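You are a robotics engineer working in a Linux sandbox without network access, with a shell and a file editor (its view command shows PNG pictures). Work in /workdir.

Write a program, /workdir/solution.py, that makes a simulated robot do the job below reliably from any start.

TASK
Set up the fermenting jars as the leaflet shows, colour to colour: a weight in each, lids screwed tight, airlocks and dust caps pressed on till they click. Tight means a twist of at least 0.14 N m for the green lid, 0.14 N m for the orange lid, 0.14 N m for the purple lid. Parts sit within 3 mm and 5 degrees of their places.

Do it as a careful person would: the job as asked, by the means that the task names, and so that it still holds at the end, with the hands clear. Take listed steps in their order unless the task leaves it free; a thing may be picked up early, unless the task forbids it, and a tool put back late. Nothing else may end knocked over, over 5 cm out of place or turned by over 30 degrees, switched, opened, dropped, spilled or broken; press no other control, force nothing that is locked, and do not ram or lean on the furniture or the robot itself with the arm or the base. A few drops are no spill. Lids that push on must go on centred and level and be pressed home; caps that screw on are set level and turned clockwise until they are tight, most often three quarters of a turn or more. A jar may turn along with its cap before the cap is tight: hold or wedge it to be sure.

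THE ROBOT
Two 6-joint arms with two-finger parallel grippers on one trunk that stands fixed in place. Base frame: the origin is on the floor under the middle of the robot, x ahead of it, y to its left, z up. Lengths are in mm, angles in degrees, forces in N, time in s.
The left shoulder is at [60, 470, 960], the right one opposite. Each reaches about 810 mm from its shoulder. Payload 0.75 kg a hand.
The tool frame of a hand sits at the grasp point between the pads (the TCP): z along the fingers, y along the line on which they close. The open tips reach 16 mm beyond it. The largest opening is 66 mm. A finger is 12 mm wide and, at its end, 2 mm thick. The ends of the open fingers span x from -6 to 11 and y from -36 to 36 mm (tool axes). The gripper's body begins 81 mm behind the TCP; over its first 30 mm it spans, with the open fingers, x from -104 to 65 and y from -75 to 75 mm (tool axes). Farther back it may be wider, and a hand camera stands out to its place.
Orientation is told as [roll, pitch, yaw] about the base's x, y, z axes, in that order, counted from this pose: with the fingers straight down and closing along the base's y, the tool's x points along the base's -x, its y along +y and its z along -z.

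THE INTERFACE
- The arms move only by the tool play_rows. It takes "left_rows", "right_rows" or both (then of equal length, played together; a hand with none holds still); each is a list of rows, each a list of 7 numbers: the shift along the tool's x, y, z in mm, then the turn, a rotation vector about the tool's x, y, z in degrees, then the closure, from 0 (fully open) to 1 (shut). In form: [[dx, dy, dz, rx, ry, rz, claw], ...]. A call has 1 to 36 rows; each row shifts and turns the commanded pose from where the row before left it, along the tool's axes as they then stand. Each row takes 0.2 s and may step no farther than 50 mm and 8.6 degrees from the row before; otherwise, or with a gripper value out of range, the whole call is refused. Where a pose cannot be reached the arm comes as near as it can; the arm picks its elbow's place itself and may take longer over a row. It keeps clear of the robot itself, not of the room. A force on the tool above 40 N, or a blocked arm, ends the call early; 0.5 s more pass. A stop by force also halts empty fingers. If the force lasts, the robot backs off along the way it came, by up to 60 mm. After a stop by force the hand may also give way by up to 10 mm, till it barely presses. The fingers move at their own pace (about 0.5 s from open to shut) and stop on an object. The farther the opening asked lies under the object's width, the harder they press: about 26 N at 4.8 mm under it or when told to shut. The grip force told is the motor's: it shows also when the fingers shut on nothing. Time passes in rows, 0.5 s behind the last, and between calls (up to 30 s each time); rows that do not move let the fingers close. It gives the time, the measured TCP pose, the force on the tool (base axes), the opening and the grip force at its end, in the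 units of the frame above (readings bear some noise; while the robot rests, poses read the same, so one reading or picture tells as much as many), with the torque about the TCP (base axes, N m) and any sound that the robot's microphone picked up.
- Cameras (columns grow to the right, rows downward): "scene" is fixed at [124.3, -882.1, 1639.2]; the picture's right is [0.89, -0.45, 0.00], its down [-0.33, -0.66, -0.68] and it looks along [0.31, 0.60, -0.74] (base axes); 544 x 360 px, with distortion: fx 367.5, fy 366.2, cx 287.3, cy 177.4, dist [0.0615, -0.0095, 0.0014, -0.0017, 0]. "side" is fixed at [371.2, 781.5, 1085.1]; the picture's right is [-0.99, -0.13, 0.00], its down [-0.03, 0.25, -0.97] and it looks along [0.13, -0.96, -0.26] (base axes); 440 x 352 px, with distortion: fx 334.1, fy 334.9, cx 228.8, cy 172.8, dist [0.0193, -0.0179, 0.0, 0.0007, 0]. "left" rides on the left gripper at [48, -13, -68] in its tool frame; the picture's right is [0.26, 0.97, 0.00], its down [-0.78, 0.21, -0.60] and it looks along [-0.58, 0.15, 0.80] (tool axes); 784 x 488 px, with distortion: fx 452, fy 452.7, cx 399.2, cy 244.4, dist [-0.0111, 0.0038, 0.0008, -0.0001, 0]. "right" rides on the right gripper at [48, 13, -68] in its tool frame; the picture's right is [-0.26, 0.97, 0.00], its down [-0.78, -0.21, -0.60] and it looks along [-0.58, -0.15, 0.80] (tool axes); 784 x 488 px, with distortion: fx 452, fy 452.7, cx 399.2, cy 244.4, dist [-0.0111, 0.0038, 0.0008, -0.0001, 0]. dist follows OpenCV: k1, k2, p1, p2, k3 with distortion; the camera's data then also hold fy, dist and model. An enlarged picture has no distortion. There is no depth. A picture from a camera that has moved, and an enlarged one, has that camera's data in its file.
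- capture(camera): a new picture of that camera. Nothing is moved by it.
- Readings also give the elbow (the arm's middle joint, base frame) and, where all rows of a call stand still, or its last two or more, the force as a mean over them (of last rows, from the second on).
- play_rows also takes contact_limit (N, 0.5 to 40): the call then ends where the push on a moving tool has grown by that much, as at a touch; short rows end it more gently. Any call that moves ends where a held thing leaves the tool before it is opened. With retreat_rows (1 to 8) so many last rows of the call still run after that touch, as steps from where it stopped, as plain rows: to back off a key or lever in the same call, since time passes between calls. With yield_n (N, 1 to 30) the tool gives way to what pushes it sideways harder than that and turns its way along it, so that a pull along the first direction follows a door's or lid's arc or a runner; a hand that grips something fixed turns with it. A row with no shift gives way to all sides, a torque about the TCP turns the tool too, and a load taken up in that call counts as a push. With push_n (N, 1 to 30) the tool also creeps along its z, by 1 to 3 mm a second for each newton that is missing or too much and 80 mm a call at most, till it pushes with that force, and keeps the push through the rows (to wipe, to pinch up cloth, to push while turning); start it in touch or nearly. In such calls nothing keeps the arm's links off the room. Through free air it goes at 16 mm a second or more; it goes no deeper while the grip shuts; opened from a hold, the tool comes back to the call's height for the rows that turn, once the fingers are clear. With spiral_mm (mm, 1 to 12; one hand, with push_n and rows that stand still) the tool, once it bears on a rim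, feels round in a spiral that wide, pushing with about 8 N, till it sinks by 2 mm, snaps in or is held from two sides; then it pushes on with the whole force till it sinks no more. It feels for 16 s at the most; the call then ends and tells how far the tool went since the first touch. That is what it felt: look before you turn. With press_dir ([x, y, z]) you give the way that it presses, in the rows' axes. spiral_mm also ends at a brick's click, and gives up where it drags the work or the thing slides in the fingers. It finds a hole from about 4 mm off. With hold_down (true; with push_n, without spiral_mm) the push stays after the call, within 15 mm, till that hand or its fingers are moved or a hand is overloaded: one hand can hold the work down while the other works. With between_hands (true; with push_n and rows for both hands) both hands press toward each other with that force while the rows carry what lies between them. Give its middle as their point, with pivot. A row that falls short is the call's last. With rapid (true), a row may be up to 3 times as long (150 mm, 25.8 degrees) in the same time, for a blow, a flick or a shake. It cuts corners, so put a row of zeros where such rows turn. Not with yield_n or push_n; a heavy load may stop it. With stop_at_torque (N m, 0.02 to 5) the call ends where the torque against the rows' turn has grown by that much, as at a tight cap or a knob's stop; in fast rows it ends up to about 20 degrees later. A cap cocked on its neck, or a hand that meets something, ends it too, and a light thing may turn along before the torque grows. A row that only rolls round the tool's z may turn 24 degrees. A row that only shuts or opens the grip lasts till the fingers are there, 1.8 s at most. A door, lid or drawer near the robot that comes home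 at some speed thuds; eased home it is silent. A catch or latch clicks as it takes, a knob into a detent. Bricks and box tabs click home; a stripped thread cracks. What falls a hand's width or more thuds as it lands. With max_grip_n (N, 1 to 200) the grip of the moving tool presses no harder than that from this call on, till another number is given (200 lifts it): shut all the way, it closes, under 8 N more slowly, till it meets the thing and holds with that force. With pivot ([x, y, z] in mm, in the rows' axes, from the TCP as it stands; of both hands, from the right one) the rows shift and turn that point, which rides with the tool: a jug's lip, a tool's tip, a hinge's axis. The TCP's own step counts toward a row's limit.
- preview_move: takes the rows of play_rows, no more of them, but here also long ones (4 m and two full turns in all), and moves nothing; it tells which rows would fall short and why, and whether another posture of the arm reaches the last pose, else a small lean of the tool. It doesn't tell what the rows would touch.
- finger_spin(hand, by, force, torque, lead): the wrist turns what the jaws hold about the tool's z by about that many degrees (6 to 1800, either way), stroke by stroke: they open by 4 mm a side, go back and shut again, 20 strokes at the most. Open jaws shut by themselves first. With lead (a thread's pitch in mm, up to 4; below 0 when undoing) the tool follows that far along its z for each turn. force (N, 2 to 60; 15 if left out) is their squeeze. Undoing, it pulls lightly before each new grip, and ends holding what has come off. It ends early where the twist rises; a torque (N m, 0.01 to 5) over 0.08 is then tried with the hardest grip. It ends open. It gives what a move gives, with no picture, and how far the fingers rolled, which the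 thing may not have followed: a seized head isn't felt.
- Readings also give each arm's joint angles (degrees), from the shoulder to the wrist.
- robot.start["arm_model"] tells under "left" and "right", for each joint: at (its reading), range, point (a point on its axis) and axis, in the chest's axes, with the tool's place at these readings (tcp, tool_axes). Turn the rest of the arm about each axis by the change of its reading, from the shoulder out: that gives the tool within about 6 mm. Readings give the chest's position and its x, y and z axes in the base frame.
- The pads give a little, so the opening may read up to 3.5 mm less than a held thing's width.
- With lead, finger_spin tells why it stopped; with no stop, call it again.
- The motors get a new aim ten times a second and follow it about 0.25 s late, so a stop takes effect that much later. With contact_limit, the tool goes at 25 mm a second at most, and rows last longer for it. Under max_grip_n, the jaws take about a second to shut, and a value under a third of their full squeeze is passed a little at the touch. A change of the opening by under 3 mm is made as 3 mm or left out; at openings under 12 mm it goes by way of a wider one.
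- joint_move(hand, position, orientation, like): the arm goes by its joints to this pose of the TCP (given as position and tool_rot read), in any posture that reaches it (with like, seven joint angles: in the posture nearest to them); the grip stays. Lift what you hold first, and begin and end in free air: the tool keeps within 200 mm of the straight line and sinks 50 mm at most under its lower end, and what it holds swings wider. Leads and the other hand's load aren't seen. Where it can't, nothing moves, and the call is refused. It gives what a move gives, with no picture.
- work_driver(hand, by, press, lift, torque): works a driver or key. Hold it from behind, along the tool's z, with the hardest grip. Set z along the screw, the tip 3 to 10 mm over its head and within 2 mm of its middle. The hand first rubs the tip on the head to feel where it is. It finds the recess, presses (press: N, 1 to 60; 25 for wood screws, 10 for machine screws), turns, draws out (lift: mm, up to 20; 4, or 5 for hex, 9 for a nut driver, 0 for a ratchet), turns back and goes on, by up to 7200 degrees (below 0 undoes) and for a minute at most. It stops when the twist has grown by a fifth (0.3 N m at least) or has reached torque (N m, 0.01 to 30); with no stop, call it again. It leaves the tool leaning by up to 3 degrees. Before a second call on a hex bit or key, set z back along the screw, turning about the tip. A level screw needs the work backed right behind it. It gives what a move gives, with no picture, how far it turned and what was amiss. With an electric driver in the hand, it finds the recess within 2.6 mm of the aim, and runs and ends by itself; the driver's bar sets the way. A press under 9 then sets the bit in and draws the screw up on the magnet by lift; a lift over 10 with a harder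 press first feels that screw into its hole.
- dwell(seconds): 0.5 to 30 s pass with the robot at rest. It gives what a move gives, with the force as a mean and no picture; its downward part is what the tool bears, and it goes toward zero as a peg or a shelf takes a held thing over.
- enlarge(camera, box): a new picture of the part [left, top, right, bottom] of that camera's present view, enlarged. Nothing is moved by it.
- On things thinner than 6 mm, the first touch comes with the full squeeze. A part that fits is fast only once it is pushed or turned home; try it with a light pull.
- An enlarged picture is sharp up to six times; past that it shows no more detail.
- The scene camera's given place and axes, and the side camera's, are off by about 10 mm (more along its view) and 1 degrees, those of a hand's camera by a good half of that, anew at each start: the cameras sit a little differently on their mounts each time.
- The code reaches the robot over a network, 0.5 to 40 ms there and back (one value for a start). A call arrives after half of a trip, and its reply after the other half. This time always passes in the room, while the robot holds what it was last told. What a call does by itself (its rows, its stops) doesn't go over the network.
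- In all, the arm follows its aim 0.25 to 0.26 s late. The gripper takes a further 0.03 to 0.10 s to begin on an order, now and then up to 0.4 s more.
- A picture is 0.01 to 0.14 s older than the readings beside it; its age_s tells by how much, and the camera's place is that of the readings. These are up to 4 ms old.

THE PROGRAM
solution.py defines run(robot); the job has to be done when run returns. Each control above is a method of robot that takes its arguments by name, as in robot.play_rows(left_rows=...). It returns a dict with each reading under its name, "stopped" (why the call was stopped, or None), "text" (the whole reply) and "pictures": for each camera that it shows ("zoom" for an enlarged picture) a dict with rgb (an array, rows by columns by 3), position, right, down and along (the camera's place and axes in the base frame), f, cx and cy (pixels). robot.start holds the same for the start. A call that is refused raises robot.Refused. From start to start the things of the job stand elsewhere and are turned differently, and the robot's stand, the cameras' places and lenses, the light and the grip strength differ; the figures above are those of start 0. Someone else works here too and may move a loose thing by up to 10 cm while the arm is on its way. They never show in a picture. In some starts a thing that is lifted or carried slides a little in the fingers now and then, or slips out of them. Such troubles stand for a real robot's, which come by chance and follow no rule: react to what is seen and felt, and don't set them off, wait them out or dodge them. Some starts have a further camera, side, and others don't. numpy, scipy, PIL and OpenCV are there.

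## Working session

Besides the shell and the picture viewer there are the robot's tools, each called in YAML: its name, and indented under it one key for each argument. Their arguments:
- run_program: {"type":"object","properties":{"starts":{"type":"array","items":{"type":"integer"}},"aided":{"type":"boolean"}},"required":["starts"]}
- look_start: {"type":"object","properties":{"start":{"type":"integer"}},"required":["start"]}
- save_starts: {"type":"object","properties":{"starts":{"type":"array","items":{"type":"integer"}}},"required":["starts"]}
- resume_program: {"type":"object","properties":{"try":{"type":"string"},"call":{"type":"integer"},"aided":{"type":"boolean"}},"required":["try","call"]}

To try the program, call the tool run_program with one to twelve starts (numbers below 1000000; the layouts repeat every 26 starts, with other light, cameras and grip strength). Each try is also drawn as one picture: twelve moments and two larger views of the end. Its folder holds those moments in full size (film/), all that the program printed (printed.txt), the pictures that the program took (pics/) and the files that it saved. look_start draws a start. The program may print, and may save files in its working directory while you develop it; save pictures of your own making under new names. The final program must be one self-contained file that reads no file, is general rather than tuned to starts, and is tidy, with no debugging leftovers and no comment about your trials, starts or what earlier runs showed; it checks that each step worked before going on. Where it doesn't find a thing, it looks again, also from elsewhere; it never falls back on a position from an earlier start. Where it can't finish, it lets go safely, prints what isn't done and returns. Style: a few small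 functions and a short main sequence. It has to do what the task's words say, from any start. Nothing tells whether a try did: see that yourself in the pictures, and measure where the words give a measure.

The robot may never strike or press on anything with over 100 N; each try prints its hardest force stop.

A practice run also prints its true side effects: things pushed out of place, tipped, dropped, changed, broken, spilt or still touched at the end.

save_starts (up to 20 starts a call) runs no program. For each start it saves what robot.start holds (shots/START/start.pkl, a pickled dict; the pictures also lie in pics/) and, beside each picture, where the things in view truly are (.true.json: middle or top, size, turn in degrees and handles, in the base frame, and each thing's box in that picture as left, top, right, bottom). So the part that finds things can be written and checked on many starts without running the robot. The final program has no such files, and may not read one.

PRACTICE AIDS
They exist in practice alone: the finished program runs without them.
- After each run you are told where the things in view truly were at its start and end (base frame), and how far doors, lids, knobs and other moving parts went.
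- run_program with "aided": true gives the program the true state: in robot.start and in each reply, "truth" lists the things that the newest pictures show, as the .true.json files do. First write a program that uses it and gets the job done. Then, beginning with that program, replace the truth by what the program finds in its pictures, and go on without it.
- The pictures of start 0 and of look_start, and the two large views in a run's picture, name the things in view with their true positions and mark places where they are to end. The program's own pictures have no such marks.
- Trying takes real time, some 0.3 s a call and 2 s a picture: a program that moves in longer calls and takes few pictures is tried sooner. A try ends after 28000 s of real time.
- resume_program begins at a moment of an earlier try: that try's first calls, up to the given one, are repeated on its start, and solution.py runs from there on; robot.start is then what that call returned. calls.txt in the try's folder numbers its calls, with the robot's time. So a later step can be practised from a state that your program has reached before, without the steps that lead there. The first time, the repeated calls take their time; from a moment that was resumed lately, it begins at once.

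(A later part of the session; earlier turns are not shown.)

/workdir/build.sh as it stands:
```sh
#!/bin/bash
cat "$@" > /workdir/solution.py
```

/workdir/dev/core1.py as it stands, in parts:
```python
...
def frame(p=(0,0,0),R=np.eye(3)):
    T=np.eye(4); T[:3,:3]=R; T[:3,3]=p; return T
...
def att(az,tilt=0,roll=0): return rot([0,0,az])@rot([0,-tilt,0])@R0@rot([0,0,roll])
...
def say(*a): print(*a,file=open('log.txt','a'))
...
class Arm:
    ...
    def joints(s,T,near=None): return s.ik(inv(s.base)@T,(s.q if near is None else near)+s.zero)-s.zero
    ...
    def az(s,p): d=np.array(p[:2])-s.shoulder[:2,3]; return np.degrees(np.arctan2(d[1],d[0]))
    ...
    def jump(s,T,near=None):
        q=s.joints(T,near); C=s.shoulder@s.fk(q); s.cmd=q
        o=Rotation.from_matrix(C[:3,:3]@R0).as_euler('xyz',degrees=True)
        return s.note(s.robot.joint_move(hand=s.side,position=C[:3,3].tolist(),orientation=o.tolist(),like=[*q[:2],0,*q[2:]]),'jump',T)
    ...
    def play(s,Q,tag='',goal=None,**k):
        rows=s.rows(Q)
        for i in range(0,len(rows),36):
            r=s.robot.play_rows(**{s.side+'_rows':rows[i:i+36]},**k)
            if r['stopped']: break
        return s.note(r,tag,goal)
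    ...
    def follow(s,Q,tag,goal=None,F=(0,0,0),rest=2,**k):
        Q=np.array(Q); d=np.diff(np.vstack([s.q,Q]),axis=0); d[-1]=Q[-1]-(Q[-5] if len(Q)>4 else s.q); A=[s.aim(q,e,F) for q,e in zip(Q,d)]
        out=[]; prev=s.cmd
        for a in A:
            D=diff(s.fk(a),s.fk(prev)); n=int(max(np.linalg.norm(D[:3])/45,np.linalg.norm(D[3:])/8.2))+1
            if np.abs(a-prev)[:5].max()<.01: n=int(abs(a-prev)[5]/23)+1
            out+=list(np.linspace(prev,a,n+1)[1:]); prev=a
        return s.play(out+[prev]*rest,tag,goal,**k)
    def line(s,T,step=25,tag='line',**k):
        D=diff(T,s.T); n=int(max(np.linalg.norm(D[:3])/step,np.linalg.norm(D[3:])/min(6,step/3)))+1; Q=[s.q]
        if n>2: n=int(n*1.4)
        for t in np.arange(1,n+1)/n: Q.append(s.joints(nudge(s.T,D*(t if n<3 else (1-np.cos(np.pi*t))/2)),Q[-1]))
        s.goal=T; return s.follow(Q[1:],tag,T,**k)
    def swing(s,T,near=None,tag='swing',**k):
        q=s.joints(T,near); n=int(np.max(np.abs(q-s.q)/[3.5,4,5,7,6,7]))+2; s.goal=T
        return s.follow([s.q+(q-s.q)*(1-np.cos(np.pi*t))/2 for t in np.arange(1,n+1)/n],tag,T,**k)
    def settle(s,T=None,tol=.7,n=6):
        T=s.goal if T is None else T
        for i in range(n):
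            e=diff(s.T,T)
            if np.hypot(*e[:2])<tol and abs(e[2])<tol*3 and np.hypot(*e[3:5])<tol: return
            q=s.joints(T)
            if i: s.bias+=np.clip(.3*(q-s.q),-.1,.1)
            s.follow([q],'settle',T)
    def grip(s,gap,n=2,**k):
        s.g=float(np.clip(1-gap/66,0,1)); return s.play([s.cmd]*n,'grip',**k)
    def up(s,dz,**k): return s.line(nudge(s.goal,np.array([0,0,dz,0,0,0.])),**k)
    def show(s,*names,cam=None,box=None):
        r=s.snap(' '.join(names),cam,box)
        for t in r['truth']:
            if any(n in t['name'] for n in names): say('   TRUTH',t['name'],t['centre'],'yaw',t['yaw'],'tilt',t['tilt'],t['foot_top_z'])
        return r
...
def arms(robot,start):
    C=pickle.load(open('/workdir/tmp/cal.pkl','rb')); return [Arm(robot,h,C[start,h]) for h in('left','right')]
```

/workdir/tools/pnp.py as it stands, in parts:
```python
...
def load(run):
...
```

```bash
cd /workdir && grep -v -E '^(left_|right_|chest|time)' runs/009_start18/log.txt | cut -c1-170; cat tools/sheet.py; ls runs/009_start18/pics | grep png | tr '\n' ' '; python3 tools/sheet.py 009_start18 1-14 4 440
```

```text
2 l jump p[299.4 299.2 995.2] e[-0.6 -0.8 -4.8  0.8  1.1 -0. ] dq[ -3 -11   2   1  -5  -3] F[ 4 -4  2] M[4 2 7] g66.0/0  
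3 r jump p[ 367.1 -259.9  940.3] e[-1.9  0.1 -9.7 -1.1  1.3  0. ] dq[ -3 -14  -1   2  -2  -3] F[6 5 0] M[-6  2 -8] g66.0/0  
4 r grip p[ 366.9 -260.   940. ]  dq[ -3 -14  -2   2   0  -2] F[ 6  5 -1] M[-10   4  -7] g66.0/0  
7 r line p[ 370.2 -214.   800.1] e[ 1.2  0.   0.1  0.3 -0.3 -0.2] dq[ 3 -3 -2  0  2  1] F[1 0 3] M[-8  3 -4] g66.0/0  
8 r settle p[ 369.7 -214.3  800.7] e[ 0.7 -0.3  0.7  0.1  0.   0. ] dq[ 2 -7 -6 -1  0  2] F[-2 -2  1] M[-9  9 -4] g66.0/0  
9 r settle p[ 369.8 -214.2  800.7] e[ 0.8 -0.2  0.7  0.1 -0.   0. ] dq[ 3 -8 -2 -1 -2  5] F[ 0 -1  1] M[-5  8  4] g66.0/0  
10 r settle p[ 369.7 -214.2  800.6] e[ 0.7 -0.2  0.6  0.1  0.   0. ] dq[ 3 -8 -2 -2 -3  5] F[0 0 1] M[-6  2  2] g66.0/0  
11 r settle p[ 369.7 -214.1  800.6] e[ 0.7 -0.1  0.6  0.1 -0.   0. ] dq[ 3 -8 -2 -2 -3  6] F[0 0 1] M[-8  2  4] g66.0/0  
12 r settle p[ 369.5 -214.1  800.4] e[ 0.5 -0.1  0.4  0.1  0.   0. ] dq[ 3 -8 -1 -3 -3  7] F[0 0 1] M[-7  8  5] g66.0/0  
   TRUTH purple lid [369.0, -214.0, 754.0] yaw -100.0 tilt 0 [740.0, 768.0]
14 r line p[ 369.1 -214.6  771.6] e[ 0.1 -0.6 -0.4  0.2 -0.2  0.2] dq[ 3 -3 -3 -1  2  7] F[1 0 2] M[-2  7  9] g66.0/0  
16 r line p[ 369.6 -213.9  758.4] e[ 0.6  0.1  0.4  0.1 -0.1 -0.2] dq[ 3 -4 -6 -1 -3  4] F[-4 -4  3] M[-10   5  12] g66.0/0  
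   TRUTH purple lid [369.0, -214.0, 754.0] yaw -100.0 tilt 0 [740.0, 768.0]
17 r grip p[ 369.7 -213.7  758.4]  dq[ 3 -4 -6 -1 -3  4] F[-4 -4  3] M[-4  1  7] g58.0/33  
   TRUTH purple lid [369.0, -214.0, 754.0] yaw -100.0 tilt 0 [740.0, 768.0]
18 r line p[ 368.4 -215.2  781.3] e[-0.6 -1.2 -1.7 -0.3  0.2 -0.1] dq[  2 -18  -5   0  -2  -1] F[ 1  0 -4] M[ 5 -6 -3] g58.0/33  
   TRUTH purple lid [367.0, -216.0, 777.0] yaw -100.0 tilt 1 [762.0, 791.0]
21 r line p[ 379.5 -348.5  783.1] e[-0.5  1.5  0.1 -0.1 -0.   0.3] dq[ -4 -14   1   3  -4  -3] F[ 5  3 -4] M[ 3  9 -8] g58.0/33  
23 r line p[ 380.2 -348.3  758.4] e[ 0.2  1.7  1.4  0.1 -0.3  0.4] dq[-3  0 -1  1 -2  1] F[-2  0  6] M[6 4 6] g58.0/33  
24 r grip p[ 378.4 -348.8  756.3]  dq[-3 -4  0  1 -5  0] F[-2 -1  3] M[ 1  1 10] g66.0/0  
26 r line p[ 380.  -348.6  837.5] e[-0.   1.4  0.5 -0.  -0.1  0.3] dq[ -3 -13  -7   0   0   3] F[ 0  0 -4] M[ -4 -10  13] g66.0/0  
   TRUTH purple lid [379.0, -348.0, 754.0] yaw -119.0 tilt 0 [740.0, 768.0]
27 r grip p[ 380.4 -348.7  839.1]  dq[ -2 -10  -7  -1  -1   3] F[ 0  1 -4] M[-3 -8  5] g40.0/0  
32 r line p[586.  -46.2 825.2] e[ 1.   0.3  2.2  0.2 -0.3 -0.2] dq[  3  -7 -11   3   0  -3] F[-11  -7   2] M[  2  -7 -11] g40.0/0  
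33 r settle p[585.9 -45.7 825.4] e[ 0.8  0.8  2.4  0.2 -0.4 -0. ] dq[ 1 -8 -7  0  0  1] F[-7 -4  2] M[-2 -6 -6] g40.0/0  
34 r settle p[585.  -46.4 824.6] e[-0.1  0.2  1.6 -0.1  0.1 -0.2] dq[ 1 -9 -5  2 -4  0] F[-6 -4  1] M[-3  7 11] g40.0/0  
   TRUTH jar holder [622.0, -60.0, 755.0] yaw -110.0 tilt 0 [740.0, 770.0]
37 r line p[586.7 -45.3 788.9] e[ 1.7  1.3  3.9  0.5 -0.5 -0.4] dq[ 1 -5 -7  0  2 -1] F[2 1 3] M[-9 12  0] g40.0/0  
38 r settle p[586.  -46.3 786.8] e[ 0.9  0.3  1.8 -0.1 -0.4  0. ] dq[ 0 -7 -8  2  0  1] F[-10  -6   3] M[  8 -10  -1] g40.0/0  
39 r settle p[585.1 -45.5 786.5] e[-0.   1.   1.5  0.2 -0.1  0. ] dq[ 0 -9 -5  0  0  3] F[2 1 2] M[-6 10  3] g40.0/0  
40 r settle p[584.6 -45.6 786.7] e[-0.5  1.   1.7  0.1  0.   0.2] dq[ 0 -9 -7 -3 -3  6] F[-8 -5  2] M[ 5  0 -4] g40.0/0  
41 r settle p[585.6 -46.6 786.1] e[ 0.5 -0.1  1.1 -0.1 -0.1 -0.2] dq[ 0 -9 -4  3 -4  0] F[-7 -4  2] M[0 1 6] g40.0/0  
43 r line p[586.1 -45.3 764.5] e[ 1.   1.3  1.5  0.3 -0.2 -0.1] dq[ 0 -8 -6  1 -3 -1] F[-11  -7   3] M[ 2 -3  0] g40.0/0  
44 r settle p[585.8 -45.5 764. ] e[ 0.8  1.1  1.   0.  -0.3  0. ] dq[  0 -16   1   1   0   0] F[6 4 0] M[  6 -19   4] g40.0/0  
45 r settle p[585.7 -45.5 764. ] e[ 0.6  1.1  1.  -0.  -0.3  0. ] dq[ -1 -15   1   4   0   0] F[10  6 -1] M[-2  0  5] g40.0/0  
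46 r settle p[585.  -45.9 764. ] e[-0.1  0.7  1.   0.1  0.  -0.2] dq[ -1 -13  -2   2   0  -1] F[7 4 1] M[  5 -15   3] g40.2/1  
   TRUTH jar holder [622.0, -60.0, 755.0] yaw -110.0 tilt 0 [740.0, 770.0]
48 r grip p[585.6 -47.2 764.2]  dq[  1 -13  -2   0  -1   3] F[0 0 1] M[ 20 -26   0] g16.1/33  
   TRUTH jar holder [622.0, -61.0, 755.0] yaw -110.0 tilt 0 [740.0, 770.0]
51 r line p[581.6 -50.6 792.2] e[ -3.5  -4.  -15.8  -0.9   1.6  -0.8] dq[  2 -32 -14   3  -2  -3] F[  4   2 -10] M[16  6  2] g16.1/33  
   TRUTH jar holder [617.0, -65.0, 782.0] yaw -110.0 tilt 2 [763.0, 801.0]
   TRUTH jar holder [617.0, -65.0, 782.0] yaw -110.0 tilt 2 [763.0, 801.0]
52 r settle p[582.2 -48.5 795.5] e[ -2.9  -1.9 -12.5  -0.4   1.3  -0.4] dq[  1 -32 -12   2  -4  -5] F[ 5  3 -9] M[-1 27  1] g16.1/33  
53 r settle p[583.1 -48.5 796.4] e[ -2.   -2.  -11.6  -0.5   0.8  -0.1] dq[  1 -32 -12   0  -2  -1] F[ 8  5 -9] M[ 6 33  1] g16.1/33  
54 r settle p[582.4 -49.2 796.8] e[ -2.6  -2.6 -11.2  -0.8   1.1  -0.2] dq[  1 -33 -11   3  -6  -2] F[ 2  1 -9] M[14  8  2] g16.1/33  
55 r settle p[584.5 -47.3 800.1] e[-0.6 -0.7 -7.9 -0.1  0.5 -0.3] dq[  1 -33  -9   2  -2  -3] F[13  8 -9] M[-4 24 -3] g16.1/32  
56 r settle p[582.9 -48.6 799.2] e[-2.1 -2.  -8.8 -0.7  0.8  0.1] dq[  1 -33  -7   3  -5  -2] F[ 6  4 -9] M[15  7 -9] g16.1/34  
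57 r settle p[583.5 -48.3 799.8] e[-1.5 -1.7 -8.2 -0.6  0.7 -0.2] dq[  1 -34  -7   7  -7  -5] F[10  5 -9] M[-2 20 12] g16.1/33  
66 r line p[278.6 -66.  806.2] e[-2.1 -1.  -1.8 -0.4  0.4  0.2] dq[  2 -22  -2  10  -2  -9] F[  5   5 -10] M[ 3 25  7] g16.1/33  
   TRUTH jar holder [318.0, -66.0, 797.0] yaw -90.0 tilt 0 [781.0, 812.0]
   TRUTH jar holder [318.0, -66.0, 797.0] yaw -90.0 tilt 0 [781.0, 812.0]
68 r line p[279.2 -63.3 764.8] e[-1.5  1.7  2.8  0.1  0.3  0.3] dq[ -1  -6  -6  19  -1 -20] F[-4 -4  3] M[-12  -2 -12] g16.1/33  
70 r line p[279.9 -62.8 764.3] e[-0.8  2.2  2.3  0.6 -0.1  0.3] dq[-1 -6  0 -6 -2  6] F[2 2 3] M[-10  15  21] g16.1/33  
71 r grip p[278.4 -62.4 764.4]  dq[ -3  -6  -1 -11  -3   8] F[0 2 3] M[ 0 -6 -1] g40.0/0  
73 r line p[279.4 -63.7 843.3] e[-1.3  1.3  1.3  0.  -0.   0.3] dq[ -3 -17  -6   4   0  -1] F[ 0  0 -5] M[ 4 -9 -3] g40.2/0  
   TRUTH jar holder [324.0, -63.0, 755.0] yaw -90.0 tilt 0 [740.0, 770.0]
import sys,glob,cv2,numpy as np
def sheet(files,out,cols=2,w=784):
    ims=[]
    for f in files:
        im=cv2.imread(f); im=cv2.resize(im,(w,int(w*488/784)),interpolation=cv2.INTER_AREA if im.shape[1]>w else cv2.INTER_CUBIC)
        cv2.putText(im,f.split('/')[-1][:-4],(4,16),0,.55,(0,255,255),1); ims.append(im)
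    while len(ims)%cols: ims.append(ims[0]*0)
    cv2.imwrite(out,np.vstack([np.hstack(ims[i:i+cols]) for i in range(0,len(ims),cols)]))
if __name__=='__main__':
    run=glob.glob(f'/workdir/runs/{int(sys.argv[1]):03d}_*')[0]
    fs=[]
    for a in sys.argv[2].split(','):
        lo,hi=(a.split('-')*2)[:2]
        for n in range(int(lo),int(hi)+1): fs+=sorted(glob.glob(f'{run}/pics/{n:03d}_*.png'))
    sheet(fs,'/workdir/tmp/s.png',int(sys.argv[3]) if len(sys.argv)>3 else 2,int(sys.argv[4]) if len(sys.argv)>4 else 784)
000_left.png 000_right.png 000_scene.png 000_side.png 012_right.png 015_right.png 017_right.png 020_right.png 026_right.png 032_right.png 044_right.png 046_right.png 049_right.png 050_side.png 061_right.png 062_side.png 068_right.png Traceback (most recent call last):
  File "/workdir/tools/sheet.py", line 10, in <module>
    run=glob.glob(f'/workdir/runs/{int(sys.argv[1]):03d}_*')[0]
                                   ~~~^^^^^^^^^^^^^
ValueError: invalid literal for int() with base 10: '009_start18'
```

View /workdir/tmp/s.png

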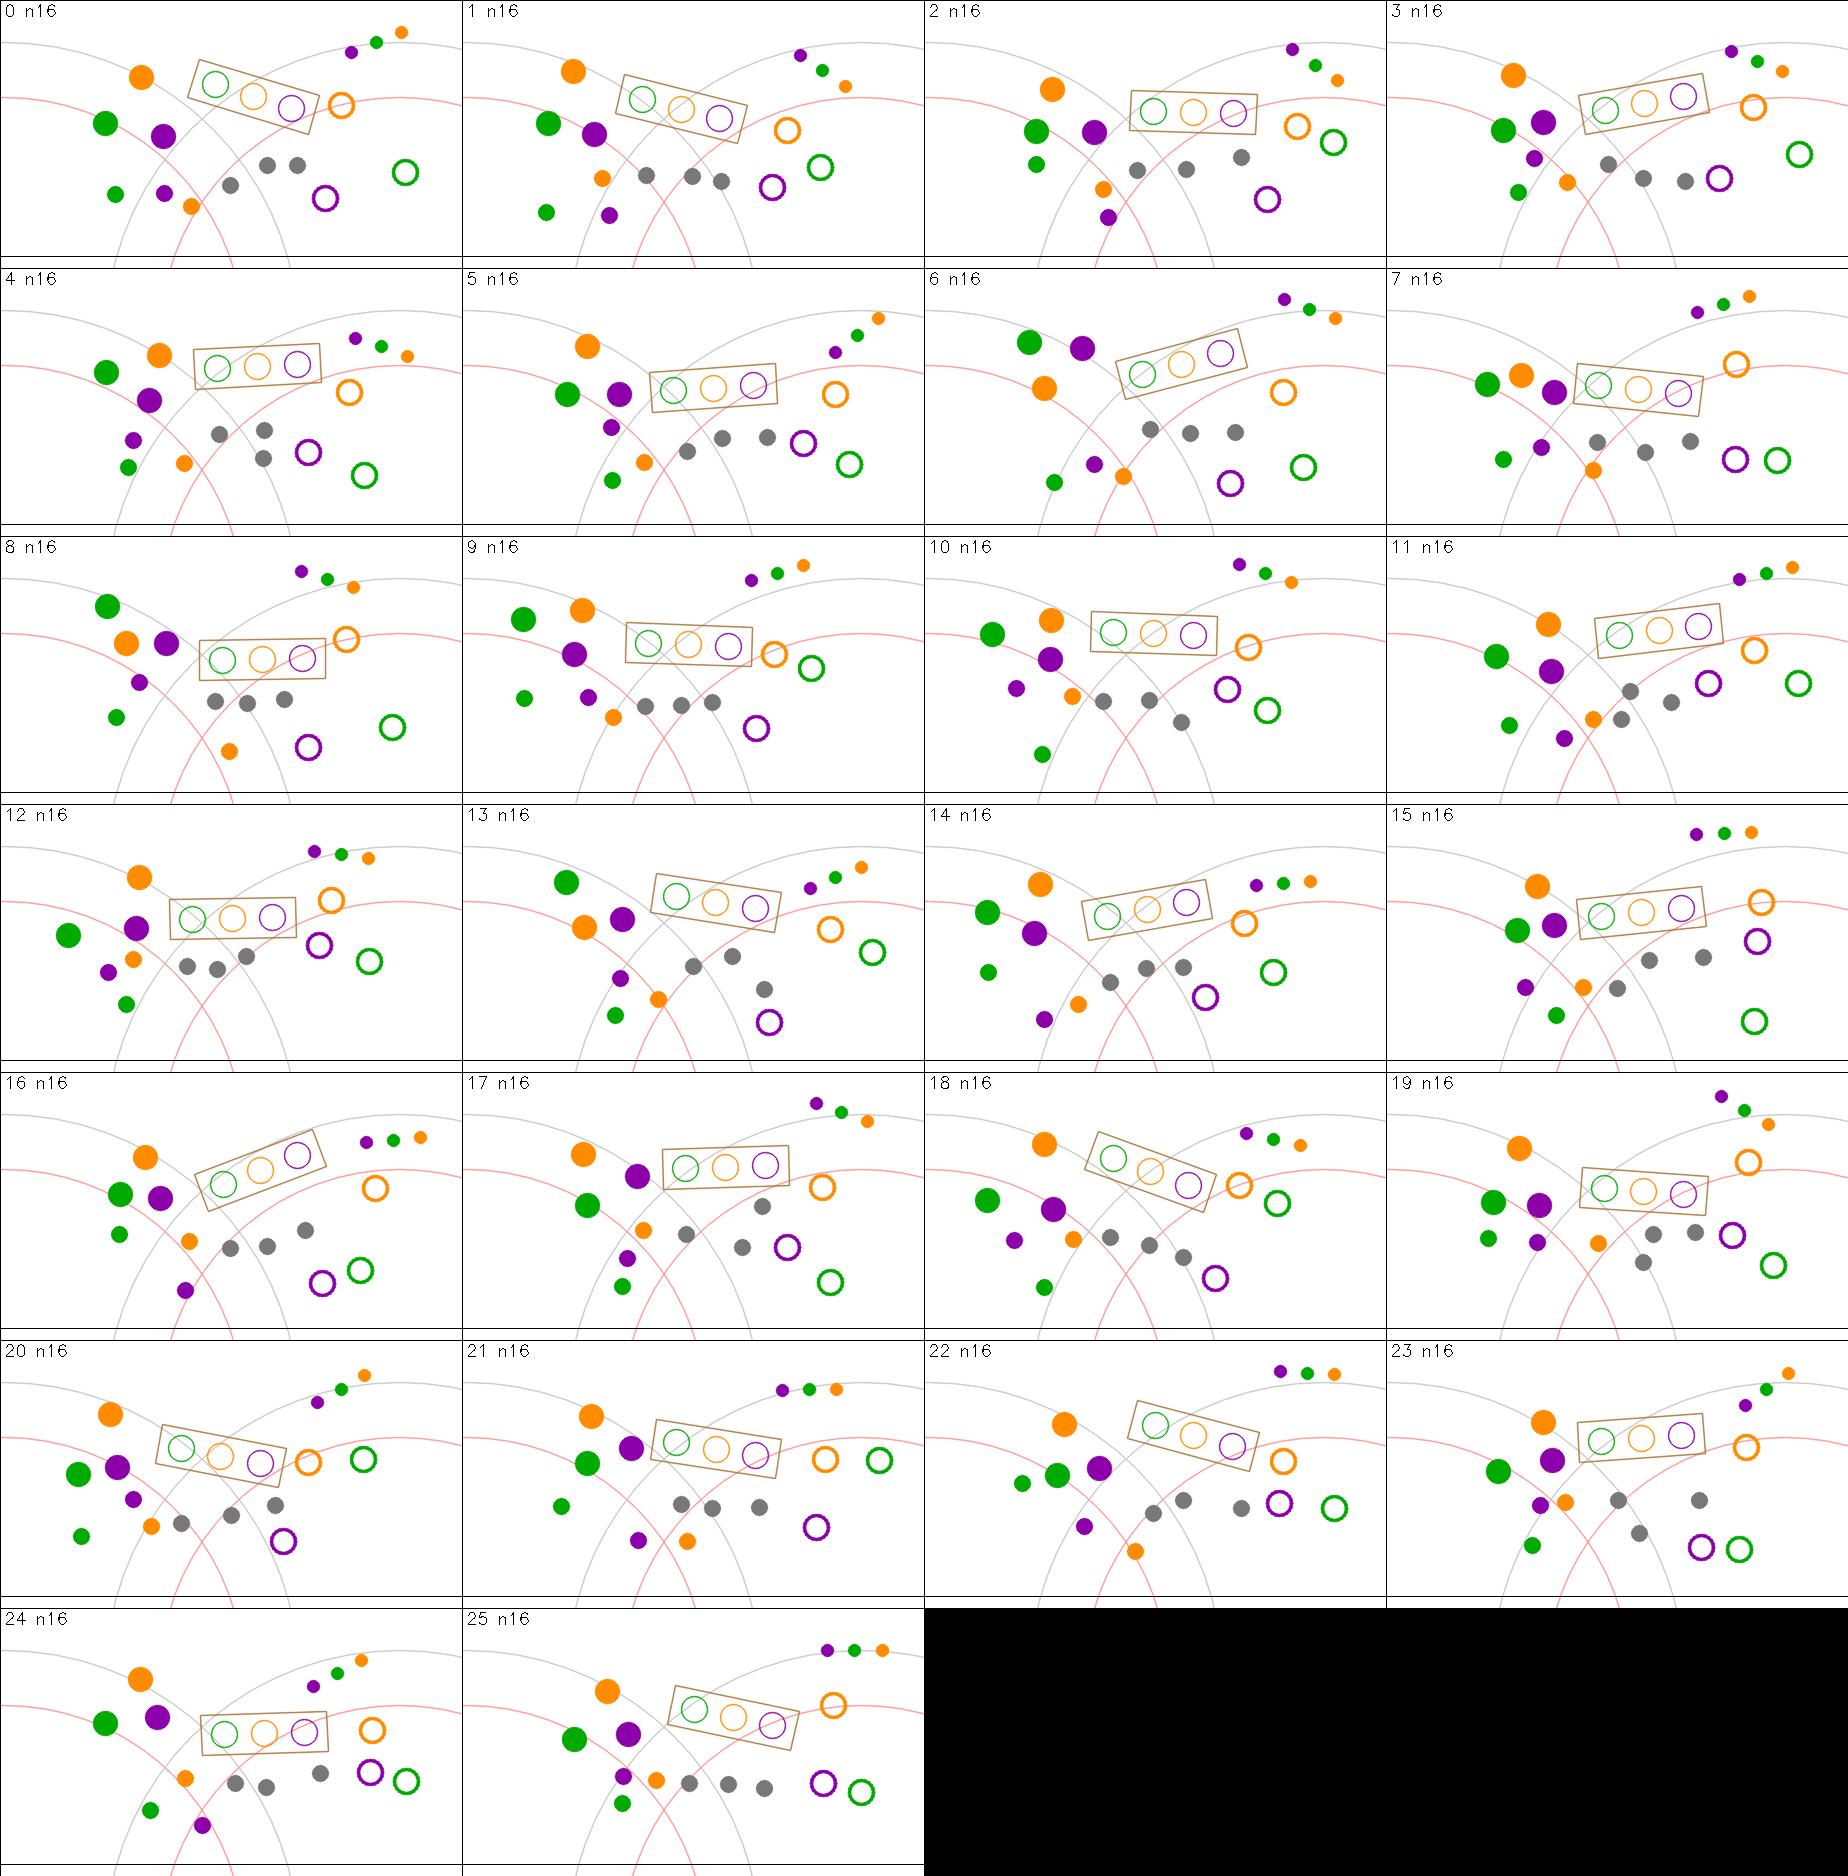

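```bash
cd /workdir && tail -2 runs/009_start18/calls.txt && rm tmp/s.png && python3 tools/sheet.py 9 15,17,44,50,62,68 3 480
```

```text
56 72.7 s play_rows
57 72.7 s capture
```

View /workdir/tmp/s.png

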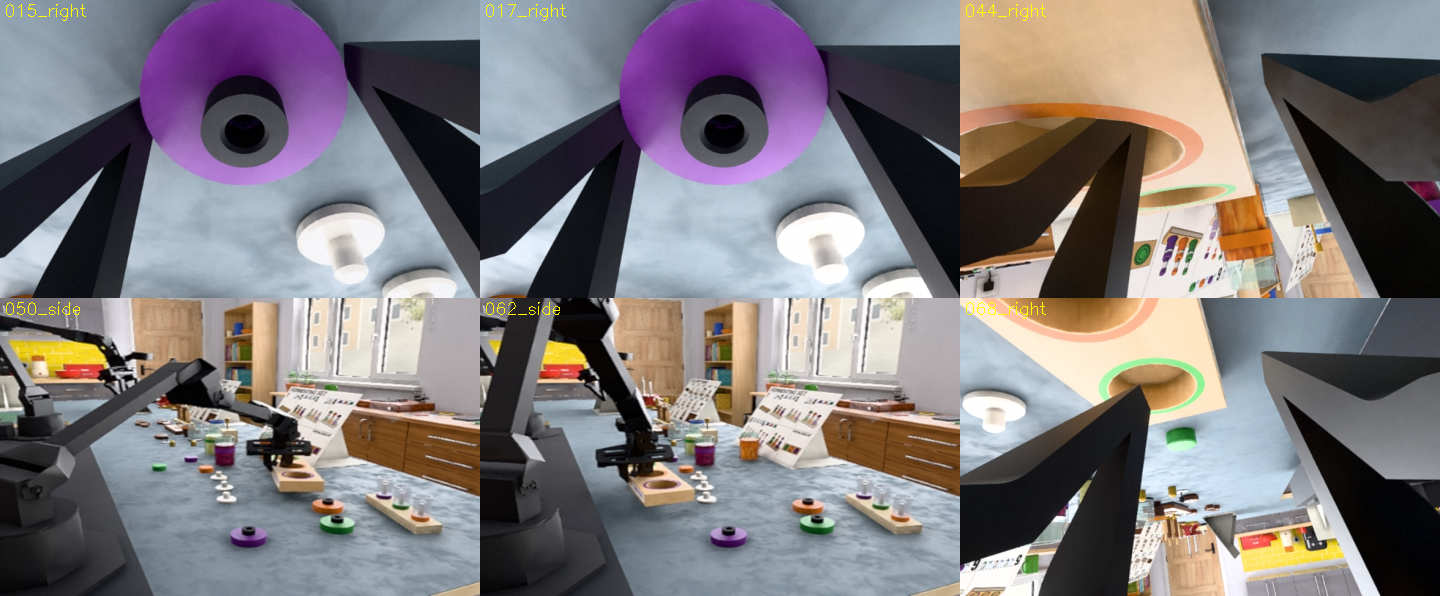

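```bash
cd /workdir
cat > dev/e7.py <<'E'
PAD=np.array([2.5,0,10.])
def at(p,R): return frame(np.array(p,float)-R@PAD,R)
def run(robot):
    L,R=arms(robot,18)
    L.jump(frame([330,250,1000],att(-35,30))); R.jump(frame([330,-450,950],att(5)))
    for name,p,w,t in(('beet',(533,172),(324,-158),35),('carrot',(687,194),(324,-63),35),('cabb',(555,330),(324,32),20)):
        A=att(L.az(p),t); L.line(at([*p,900],A)); L.settle(); L.show(name)
        L.line(at([*p,862],A),8); L.settle(); L.show(name); L.line(at([*p,842 if name!='carrot' else 828],A),8); L.settle(n=2); L.show(name); h=L.goal@np.r_[PAD,1]; h=h[2]-740
        if name=='beet': L.show(name,cam='side',box=[150,100,300,220])
        L.grip(0,3); L.show(name); L.load=2.5; L.up(50,step=8); L.show(name)
        A=att(L.az(w),t)
        if name=='cabb': L.line(at([400,200,790+h],att(-35,t)))
        if name!='beet': L.line(at([400,100,790+h],att(-45,t)))
        else: L.line(at([450,0,790+h],att(-45,t)))
        L.line(at([*w,790+h],A)); L.line(at([*w,776+h],A),8); L.settle(); L.show(name,'holder')
        L.line(at([*w,746+h],A),6); L.show(name,'holder'); L.load=-1; L.up(0); L.grip(66,3); L.load=0; L.up(60,step=10); L.show(name,'holder')
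        L.line(frame([400,150,950],att(-40,30)))
E
./build.sh dev/core1.py dev/e7.py
```

```text
(no output)
```

resume_program:
  try: "009_start18"
  call: 57
  aided: true

```text
start 18: the program ran to its end; ended at 189 s after 81 calls; force stops 0; side effects: none; picture: runs/010_start18/film.png
truly, at the start (base frame, mm): jar holder middle [622.0, -60.0, 755.0], turned -110.0 degrees; cabbage jar middle [555.0, 330.0, 795.0], turned -74.0 degrees; pickle weight middle [465.0, 37.0, 753.0], turned -67.0 degrees; carrot jar middle [687.0, 194.0, 795.0], turned -91.0 degrees; pickle weight middle [446.0, -56.0, 753.0], turned -109.0 degrees; beetroot jar middle [533.0, 172.0, 795.0], turned -84.0 degrees; pickle weight middle [419.0, -138.0, 753.0], turned -84.0 degrees; green lid middle [547.0, -361.0, 754.0], turned -110.0 degrees; green airlock middle [700.0, -353.0, 782.0], turned -102.0 degrees; green dust cap middle [348.0, 194.0, 749.0], turned -86.0 degrees; orange lid middle [589.0, -270.0, 754.0], turned -90.0 degrees; orange airlock middle [686.0, -416.0, 782.0], turned -102.0 degrees; orange dust cap middle [461.0, 124.0, 749.0], turned -89.0 degrees; purple lid middle [369.0, -214.0, 754.0], turned -100.0 degrees; purple airlock middle [714.0, -289.0, 782.0], turned -102.0 degrees; purple dust cap middle [459.0, 265.0, 749.0], turned -100.0 degrees
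truly, at the end (base frame, mm): jar holder middle [324.0, -63.0, 755.0], turned -90.0 degrees; cabbage jar middle [324.0, 33.0, 801.0], turned -117.0 degrees; pickle weight middle [465.0, 37.0, 753.0], turned -67.0 degrees; carrot jar middle [324.0, -63.0, 801.0], turned -131.0 degrees; pickle weight middle [446.0, -56.0, 753.0], turned -109.0 degrees; beetroot jar middle [323.0, -157.0, 801.0], turned -119.0 degrees; pickle weight middle [419.0, -138.0, 753.0], turned -84.0 degrees; green lid middle [547.0, -361.0, 754.0], turned -110.0 degrees; green airlock middle [700.0, -353.0, 782.0], turned -102.0 degrees; green dust cap middle [348.0, 194.0, 749.0], turned -86.0 degrees; orange lid middle [589.0, -270.0, 754.0], turned -90.0 degrees; orange airlock middle [686.0, -416.0, 782.0], turned -102.0 degrees; orange dust cap middle [461.0, 124.0, 749.0], turned -89.0 degrees; purple lid middle [379.0, -348.0, 754.0], turned -119.0 degrees; purple airlock middle [714.0, -289.0, 782.0], turned -102.0 degrees; purple dust cap middle [459.0, 265.0, 749.0], turned -100.0 degrees
```

```bash
cd /workdir && grep -v -E '^(left_|right_|chest|time)|settle' runs/010_start18/log.txt | cut -c1-150 | sed 's/  */ /g' | head -52; ls runs/010_start18/pics | grep png | tr '\n' ' '; tail -1 runs/010_start18/calls.txt
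```

```text
74 l jump p[326.1 255.1 991.1] e[-3.9 5.1 -8.9 0.9 1.3 0.1] dq[ 4 -1 -11 -5 -3 6] F[-4 5 -2] M[ 4 8 -6] g66.0/0 
76 r jump p[ 329.3 -447.9 944.6] e[-0.7 2.1 -5.4 0.1 0.9 0.7] dq[ -3 -10 -2 -2 2 4] F[5 1 0] M[ 4 -10 9] g40.2/0 
79 l line p[530.3 172.5 910.9] e[ 0.5 -1.4 1.3 -0.2 -0.3 -0.2] dq[ -3 -5 -10 1 -3 -1] F[-7 3 1] M[ 7 12 5] g66.0/0 
 TRUTH beetroot jar [533.0, 172.0, 795.0] yaw -84.0 tilt 0 [740.0, 850.0]
85 l line p[530. 173.6 871.8] e[ 0.1 -0.4 0.2 -0.1 -0.2 -0.1] dq[-1 -5 -3 -2 -1 5] F[ 1 -1 3] M[ 4 11 4] g66.0/0 
 TRUTH beetroot jar [533.0, 172.0, 795.0] yaw -84.0 tilt 0 [740.0, 850.0]
87 l line p[529.8 173.5 852.3] e[-0.1 -0.4 0.6 -0.1 0.2 0.1] dq[-1 -5 0 -4 -7 5] F[ 0 -1 2] M[16 7 -2] g66.0/0 
 TRUTH beetroot jar [533.0, 172.0, 795.0] yaw -84.0 tilt 0 [740.0, 850.0]
 TRUTH beetroot jar [533.0, 172.0, 795.0] yaw -84.0 tilt 0 [740.0, 850.0]
88 l grip p[530.6 173.9 852.6] dq[ 0 -5 -2 0 -2 3] F[ 1 -1 4] M[ -8 23 -11] g52.4/33 
 TRUTH beetroot jar [533.0, 172.0, 795.0] yaw -84.0 tilt 0 [740.0, 850.0]
91 l line p[529.6 175.6 896.6] e[-0.3 1.7 -5. 0.4 0.1 -0. ] dq[ 0 -24 -16 3 -1 1] F[ 1 0 -8] M[-4 -9 -5] g52.2/33 
 TRUTH beetroot jar [532.0, 174.0, 839.0] yaw -84.0 tilt 1 [784.0, 894.0]
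94 l line p[448.7 4.4 902.4] e[ 1.4 1.7 0.8 -0.1 0.1 0.3] dq[ 4 -8 -14 -4 -5 4] F[-6 9 -3] M[-10 0 -5] g52.2/32 
98 l line p[ 323.1 -153.4 903.8] e[ 0.6 1.2 2.2 -0.2 -0.1 0.3] dq[ 2 -7 -19 4 -2 -6] F[-6 15 -4] M[-11 -4 4] g52.2/32 
99 l line p[ 322.9 -154.6 890.4] e[ 0.4 0. 2.8 -0.6 -0.4 0.1] dq[ 0 -6 -14 3 2 -3] F[ 0 -2 0] M[14 5 5] g52.2/31 
 TRUTH jar holder [324.0, -63.0, 755.0] yaw -90.0 tilt 0 [740.0, 770.0]
 TRUTH beetroot jar [324.0, -157.0, 832.0] yaw -119.0 tilt 1 [775.0, 888.0]
105 l line p[ 323.4 -155.9 860. ] e[ 0.8 -1.3 2.4 -0.7 -0.3 0.1] dq[ 0 -8 -10 1 1 -1] F[ 1 -1 0] M[12 9 1] g52.2/32 
 TRUTH jar holder [324.0, -63.0, 755.0] yaw -90.0 tilt 0 [740.0, 770.0]
 TRUTH beetroot jar [324.0, -159.0, 802.0] yaw -119.0 tilt 1 [747.0, 858.0]
106 l line p[ 322.5 -153.9 858.7] e[-0.1 0.7 1. 0.2 0.1 0.1] dq[ 0 -5 -10 1 -2 -2] F[-5 13 1] M[-8 -2 2] g52.0/31 
108 l grip p[ 323.1 -155.2 859.9] dq[ 0 -5 -10 1 3 -2] F[-2 5 1] M[-8 -2 0] g66.0/0 
110 l line p[ 322.1 -153.9 912.4] e[-0.5 0.7 -5.2 0.4 0.3 0.1] dq[ 0 -22 -16 0 2 -1] F[ 0 -1 -4] M[-6 -4 3] g66.0/0 
 TRUTH jar holder [324.0, -63.0, 755.0] yaw -90.0 tilt 0 [740.0, 770.0]
 TRUTH beetroot jar [323.0, -157.0, 801.0] yaw -119.0 tilt 0 [746.0, 856.0]
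115 l line p[400.2 149.4 949.8] e[ 0.2 -0.6 -0.2 0.1 -0.1 -0.2] dq[ -3 -14 -3 3 0 -2] F[ 5 -6 -1] M[-7 -8 4] g66.0/0 
119 l line p[683.5 195.2 912.1] e[-0.2 -0.3 2.5 -0. -0.3 -0.1] dq[ -2 -4 -15 -1 2 4] F[-13 6 -1] M[ 3 -12 -10] g66.0/0 
 TRUTH carrot jar [687.0, 194.0, 795.0] yaw -91.0 tilt 0 [740.0, 850.0]
124 l line p[684. 195.9 874.2] e[ 0.4 0.4 2.6 -0.1 -0.3 0.2] dq[ 0 -3 -6 2 -1 -4] F[ 1 -1 3] M[ 1 12 4] g66.0/0 
 TRUTH carrot jar [687.0, 194.0, 795.0] yaw -91.0 tilt 0 [740.0, 850.0]
127 l line p[684.6 195.9 840.4] e[ 1. 0.5 2.8 0. -0.5 -0. ] dq[ 0 -4 -6 2 1 2] F[ 2 -1 3] M[ 6 10 -6] g66.0/0 
 TRUTH carrot jar [687.0, 194.0, 795.0] yaw -91.0 tilt 0 [740.0, 850.0]
130 l grip p[684.3 195.4 839.7] dq[ 0 -6 -10 0 -1 -1] F[-6 3 1] M[ 0 31 -9] g59.3/32 
 TRUTH carrot jar [687.0, 194.0, 795.0] yaw -91.0 tilt 0 [740.0, 850.0]
132 l line p[682.8 196.5 877.3] e[ -0.8 1. -10.3 0.4 0.7 0.1] dq[ 0 -30 -17 0 -3 -1] F[ 2 -1 -8] M[-9 -9 -2] g59.3/33 
 TRUTH carrot jar [685.0, 195.0, 833.0] yaw -91.0 tilt 1 [777.0, 889.0]
137 l line p[398.6 103.1 885.1] e[ 1.2 0.5 -2.6 0.2 0.3 0.3] dq[ 3 -20 -3 -2 -8 2] F[ 7 -6 -6] M[14 9 1] g59.3/33 
140 l line p[322.1 -59.5 887.4] e[-0.2 0.2 -0.2 -0.1 -0.1 0.4] dq[ 0 -6 -16 10 -2 -15] F[-5 9 -3] M[-8 -1 9] g59.3/33 
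141 l line p[321.2 -61.2 874.1] e[-1.1 -1.5 0.4 -0.4 -0.1 -0.2] dq[-3 -7 -7 0 -3 -2] F[ 0 -2 0] M[11 9 5] g59.3/33 
 TRUTH jar holder [324.0, -63.0, 755.0] yaw -90.0 tilt 0 [740.0, 770.0]
 TRUTH carrot jar [324.0, -63.0, 830.0] yaw -131.0 tilt 1 [774.0, 885.0]
145 l line p[322.4 -60.9 845.2] e[-0. -1.2 1.5 -0.4 -0.1 0.2] dq[-2 -6 -5 5 -4 -8] F[-1 0 2] M[21 15 -1] g59.3/33 
 TRUTH jar holder [324.0, -63.0, 755.0] yaw -90.0 tilt 0 [740.0, 770.0]
 TRUTH carrot jar [324.0, -63.0, 801.0] yaw -131.0 tilt 0 [746.0, 857.0]
146 l line p[322.5 -60.5 845.1] e[ 0.2 -0.8 1.4 -0.3 0.1 0.3] dq[-1 -6 -5 2 3 -8] F[-1 2 2] M[-24 -2 9] g59.3/33 
147 l grip p[322.2 -60. 844.6] dq[-1 -6 -6 0 1 0] F[ 0 -2 2] M[8 7 4] g66.0/0 
150 l line p[321.5 -58.5 901. ] e[-0.9 1.2 -2.7 0.4 0.1 -0.3] dq[ 0 -17 -14 -3 0 6] F[ 0 0 -4] M[ -7 -12 -10] g66.0/0 
 TRUTH jar holder [324.0, -63.0, 755.0] yaw -90.0 tilt 0 [740.0, 770.0]
 TRUTH carrot jar [324.0, -63.0, 801.0] yaw -131.0 tilt 0 [746.0, 856.0]
154 l line p[399.5 150.8 949. ] e[-0.5 0.8 -1. 0.4 -0.1 -0.3] dq[ -2 -12 -5 3 0 0] F[ 6 -6 -1] M[ 6 9 -4] g66.0/0 
157 l line p[553.3 330.9 910.2] e[-0.7 0.6 -0.1 0.2 0.3 0.1] dq[ -2 -3 -10 0 -3 1] F[-8 2 -1] M[-7 -8 -7] g66.0/0 
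069_right.png 077_left.png 080_left.png 082_left.png 083_zoom.png 085_left.png 088_left.png 096_left.png 099_left.png 103_left.png 110_left.png 113_left.png 117_left.png 119_left.png 121_left.png 127_left.png 130_left.png 134_left.png 139_left.png 141_left.png 144_left.png 146_left.png 148_left.png 156_left.png 158_left.png 163_left.png 138 189.0 s play_rows
```

```bash
cd /workdir && cat >> dev/core1.py <<'E'
PAD=np.array([2.5,0,10.])
def at(p,R,pad=PAD): return frame(np.array(p,float)-R@pad,R)
def tell(A,*names):
    for t in A.r.get('truth',[]):
        if any(n in t['name'] for n in names): say('   truth',t['name'],t['centre'],'yaw',t['yaw'],'tilt',t['tilt'])
E
cat > dev/e8.py <<'E'
def run(robot):
    L,R=arms(robot,18); C=np.array([0,0,10.])
    L.jump(frame([300,300,1000],att(-35,30))); R.jump(frame([380,-350,950],att(20)))
    p=(446,-56); w=(323,-157); A=att(47); R.grip(30)
    R.line(at([*p,890],A)); R.line(at([*p,785],A)); R.settle(); R.line(at([*p,759],A),8); R.settle(n=2); R.grip(0,3); R.show('weight'); R.up(130)
    A=att(50); R.line(at([*w,895],A)); R.settle(); R.show('beet'); R.line(at([*w,880],A),8); R.settle(); R.line(at([*w,846],A),6); R.show('weight'); R.grip(22); R.up(50); R.show('weight')
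    R.grip(66); p=(379,-348); A=att(20); R.line(at([*p,890],A,C)); R.line(at([*p,770],A,C)); R.settle(); R.line(at([*p,748],A,C),8); R.grip(0,3); R.up(140)
    R.line(at([*w,890],att(50),C)); q=R.q.copy(); q[5]=-165; R.swing(at([*w,885],att(50,0,-165),C),q); R.settle(); R.show('purple lid'); R.line(at([*w,870],att(50,0,-165),C),8); R.settle(); R.show('purple lid')
    R.line(at([*w,856],att(50,0,-165),C),4,F=(0,0,-2)); R.show('purple lid','beet')
    q=R.q.copy(); R.follow([q],'press',F=(0,0,-10)); tell(R,'purple lid','beet'); c=R.cmd.copy()
    for k in range(11):
        c=R.cmd.copy(); R.play([c+[0,0,0,0,0,15],c+[0,0,0,0,0,30],c+[0,0,0,0,0,30],c+[0,0,0,0,0,30]],'turn'); tell(R,'purple lid','beet')
    R.show('purple lid','beet','holder')
E
./build.sh dev/core1.py dev/e8.py
```

```text
(no output)
```

resume_program:
  try: "010_start18"
  call: 138
  aided: true

```text
start 18: the program ran to its end; ended at 269 s after 54 calls; force stops 0; side effects: fj lid beetroot is still touched; picture: runs/011_start18/film.png
truly, at the start (base frame, mm): jar holder middle [622.0, -60.0, 755.0], turned -110.0 degrees; cabbage jar middle [555.0, 330.0, 795.0], turned -74.0 degrees; pickle weight middle [465.0, 37.0, 753.0], turned -67.0 degrees; carrot jar middle [687.0, 194.0, 795.0], turned -91.0 degrees; pickle weight middle [446.0, -56.0, 753.0], turned -109.0 degrees; beetroot jar middle [533.0, 172.0, 795.0], turned -84.0 degrees; pickle weight middle [419.0, -138.0, 753.0], turned -84.0 degrees; green lid middle [547.0, -361.0, 754.0], turned -110.0 degrees; green airlock middle [700.0, -353.0, 782.0], turned -102.0 degrees; green dust cap middle [348.0, 194.0, 749.0], turned -86.0 degrees; orange lid middle [589.0, -270.0, 754.0], turned -90.0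 degrees; orange airlock middle [686.0, -416.0, 782.0], turned -102.0 degrees; orange dust cap middle [461.0, 124.0, 749.0], turned -89.0 degrees; purple lid middle [369.0, -214.0, 754.0], turned -100.0 degrees; purple airlock middle [714.0, -289.0, 782.0], turned -102.0 degrees; purple dust cap middle [459.0, 265.0, 749.0], turned -100.0 degrees
truly, at the end (base frame, mm): jar holder middle [324.0, -63.0, 755.0], turned -90.0 degrees; cabbage jar middle [324.0, 33.0, 801.0], turned -117.0 degrees; pickle weight middle [465.0, 37.0, 753.0], turned -67.0 degrees; carrot jar middle [324.0, -63.0, 801.0], turned -131.0 degrees; pickle weight middle [324.0, -157.0, 841.0], turned -110.0 degrees; beetroot jar middle [323.0, -158.0, 801.0], turned -123.0 degrees; pickle weight middle [419.0, -138.0, 753.0], turned -84.0 degrees; green lid middle [547.0, -361.0, 754.0], turned -110.0 degrees; green airlock middle [700.0, -353.0, 782.0], turned -102.0 degrees; green dust cap middle [348.0, 194.0, 749.0], turned -86.0 degrees; orange lid middle [589.0, -270.0, 754.0], turned -90.0 degrees; orange airlock middle [686.0, -416.0, 782.0], turned -102.0 degrees; orange dust cap middle [461.0, 124.0, 749.0], turned -89.0 degrees; purple lid middle [323.0, -158.0, 860.0], turned 107.0 degrees; purple airlock middle [714.0, -289.0, 782.0], turned -102.0 degrees; purple dust cap middle [459.0, 265.0, 749.0], turned -100.0 degrees
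```

```bash
cd /workdir && cat > tools/lg.sh <<'E'
#!/bin/bash
grep -v -E '^(left_|right_|chest|time)|settle' /workdir/runs/$1*/log.txt | sed 's/  */ /g; s/\[ /[/g; s/\.0\b//g' | cut -c1-${2:-170}
E
chmod +x tools/lg.sh; tools/lg.sh 011 | tail -48; ls runs/011_start18/pics | grep png | tr '\n' ' '; tail -1 runs/011_start18/calls.txt
```

```text
236 r line p[379.6 -347.2 898.6] e[0.6 0.8 0.6 -0. -0. -0.1] dq[-1 -13 -8 0 -1 -2] F[0 0 -4] M[0 -10 -2] g57.7/33 
239 r line p[323.8 -156.5 899.3] e[0.8 0.5 -0.7 -0.1 0.1 -0.3] dq[2 -6 -7 0 -1 -4] F[-4 -5 0] M[7 0 -13] g57.7/33 
248 r swing p[324.5 -155.8 897.2] e[1.5 1.2 2.2 0.3 -0.4 -0.2] dq[0 -7 -3 2 0 -4] F[2 1 1] M[-3 13 -9] g57.7/33 
 TRUTH purple lid [324, -156, 892] yaw 77 tilt 0 [878, 906]
252 r line p[323. -156.7 880. ] e[0. 0.3 0. -0.1 0.1 0. ] dq[0 -3 0 1 -3 2] F[0 0 2] M[-8 5 -4] g57.7/34 
 TRUTH purple lid [324, -156, 876] yaw 76 tilt 0 [862, 890]
254 r line p[322.5 -157.5 867. ] e[-0.5 -0.5 1. -0.1 0.1 -0. ] dq[0 1 0 0 -4 2] F[-1 -2 10] M[-22 5 -5] g57.7/33 
 TRUTH beetroot jar [323, -157, 801] yaw -119 tilt 0 [746, 856]
 TRUTH purple lid [323, -156, 863] yaw 77 tilt 0 [849, 877]
255 r press p[322.5 -157.6 866.9] dq[0 0 1 0 1 2] F[1 1 8] M[-1 -16 2] g57.7/33 
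 truth beetroot jar [323, -157, 801] yaw -118 tilt 0
 truth purple lid [323, -157, 863] yaw 77 tilt 0
256 r turn p[321.8 -157.1 866.6] dq[-1 0 1 1 1 0] F[-1 -2 5] M[40 -15 15] g57.7/33 
 truth beetroot jar [323, -157, 801] yaw -119 tilt 0
 truth purple lid [323, -157, 863] yaw 47 tilt 0
258 r turn p[321.7 -156.7 866.3] dq[-1 0 1 0 2 6] F[1 1 5] M[6 -1 8] g57.7/33 
 truth beetroot jar [323, -157, 801] yaw -119 tilt 0
 truth purple lid [322, -157, 862] yaw 17 tilt 0
259 r turn p[321.8 -156.7 865.9] dq[-1 -1 0 0 3 4] F[1 0 5] M[14 -15 12] g57.7/32 
 truth beetroot jar [322, -158, 801] yaw -120 tilt 0
 truth purple lid [322, -158, 862] yaw -13 tilt 0
260 r turn p[322.5 -157.3 865.7] dq[0 -1 0 1 3 5] F[0 0 4] M[26 -13 13] g57.7/33 
 truth beetroot jar [322, -158, 801] yaw -122 tilt 0
 truth purple lid [322, -158, 862] yaw -43 tilt 0
262 r turn p[322.9 -157.7 865.4] dq[0 -1 0 2 3 6] F[0 -1 4] M[24 -13 13] g57.7/32 
 truth beetroot jar [322, -159, 801] yaw -122 tilt 0
 truth purple lid [322, -159, 861] yaw -73 tilt 0
263 r turn p[323.3 -157.9 865. ] dq[1 -2 0 1 4 5] F[2 0 4] M[-6 -2 18] g57.7/33 
 truth beetroot jar [322, -159, 801] yaw -122 tilt 0
 truth purple lid [322, -159, 861] yaw -103 tilt 0
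264 r turn p[323.2 -158.3 864.7] dq[1 -2 0 2 3 3] F[0 -1 2] M[36 -29 13] g57.7/33 
 truth beetroot jar [322, -159, 801] yaw -122 tilt 1
 truth purple lid [322, -158, 861] yaw -133 tilt 1
265 r turn p[323.3 -158.4 864.5] dq[1 -2 0 1 4 4] F[2 0 2] M[19 -7 11] g57.7/33 
 truth beetroot jar [322, -158, 801] yaw -123 tilt 1
 truth purple lid [322, -158, 861] yaw -163 tilt 1
267 r turn p[323.3 -158.7 864.5] dq[2 -2 0 1 3 2] F[1 -1 2] M[21 -7 9] g57.5/33 
 truth beetroot jar [322, -158, 801] yaw -123 tilt 1
 truth purple lid [322, -157, 860] yaw 167 tilt 1
268 r turn p[323.2 -158.8 864.2] dq[2 -3 0 1 3 4] F[-1 -2 1] M[41 -41 8] g57.5/32 
 truth beetroot jar [322, -158, 801] yaw -123 tilt 1
 truth purple lid [323, -157, 860] yaw 137 tilt 1
269 r turn p[323.1 -159.2 863.6] dq[1 -4 0 2 2 0] F[1 0 2] M[11 -2 8] g57.5/33 
 truth beetroot jar [323, -158, 801] yaw -123 tilt 1
 truth purple lid [323, -158, 860] yaw 107 tilt 1
 TRUTH jar holder [324, -63, 755] yaw -90 tilt 0 [740, 770]
 TRUTH beetroot jar [323, -158, 801] yaw -123 tilt 1 [746, 857]
 TRUTH purple lid [323, -158, 860] yaw 107 tilt 1 [845, 874]
180_right.png 186_right.png 189_right.png 192_right.png 208_right.png 210_right.png 213_right.png 227_right.png 192 269.4 s capture
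```

```bash
cd /workdir && cat > dev/e9.py <<'E'
def resumed(robot,run,start=18):
    L,R=arms(robot,start); M=pickle.load(open(f'/workdir/runs/{run}/moves.pkl','rb')); t=robot.start['time']
    for A in(L,R):
        V=[m for m in M if m['side']==A.side and m['r']['time']<=t+.05]
        if V: A.cmd=V[-1]['cmd']
        A.goal=A.T
    return L,R
def run(robot):
    L,R=resumed(robot,'011_start18'); C=np.array([0,0,10.]); w=(323,-158)
    R.follow([R.q],'relax'); R.grip(66,3); q=R.q.copy(); q[5]=-165; T=at([*w,853],att(50,0,-165),C); R.goal=T; R.follow([R.joints(T,q)],'back'); R.settle(tol=1); tell(R,'purple lid','beet'); R.grip(0,3)
    R.follow([R.q],'press',F=(0,0,-20)); tell(R,'purple lid','beet')
    for k in range(14):
        c=R.cmd.copy()+[0,0,0,0,0,20]; R.play([c,c,c],'turn'); tell(R,'purple lid','beet')
    R.show('purple lid','beet','holder')
E
./build.sh dev/core1.py dev/e9.py
```

```text
(no output)
```

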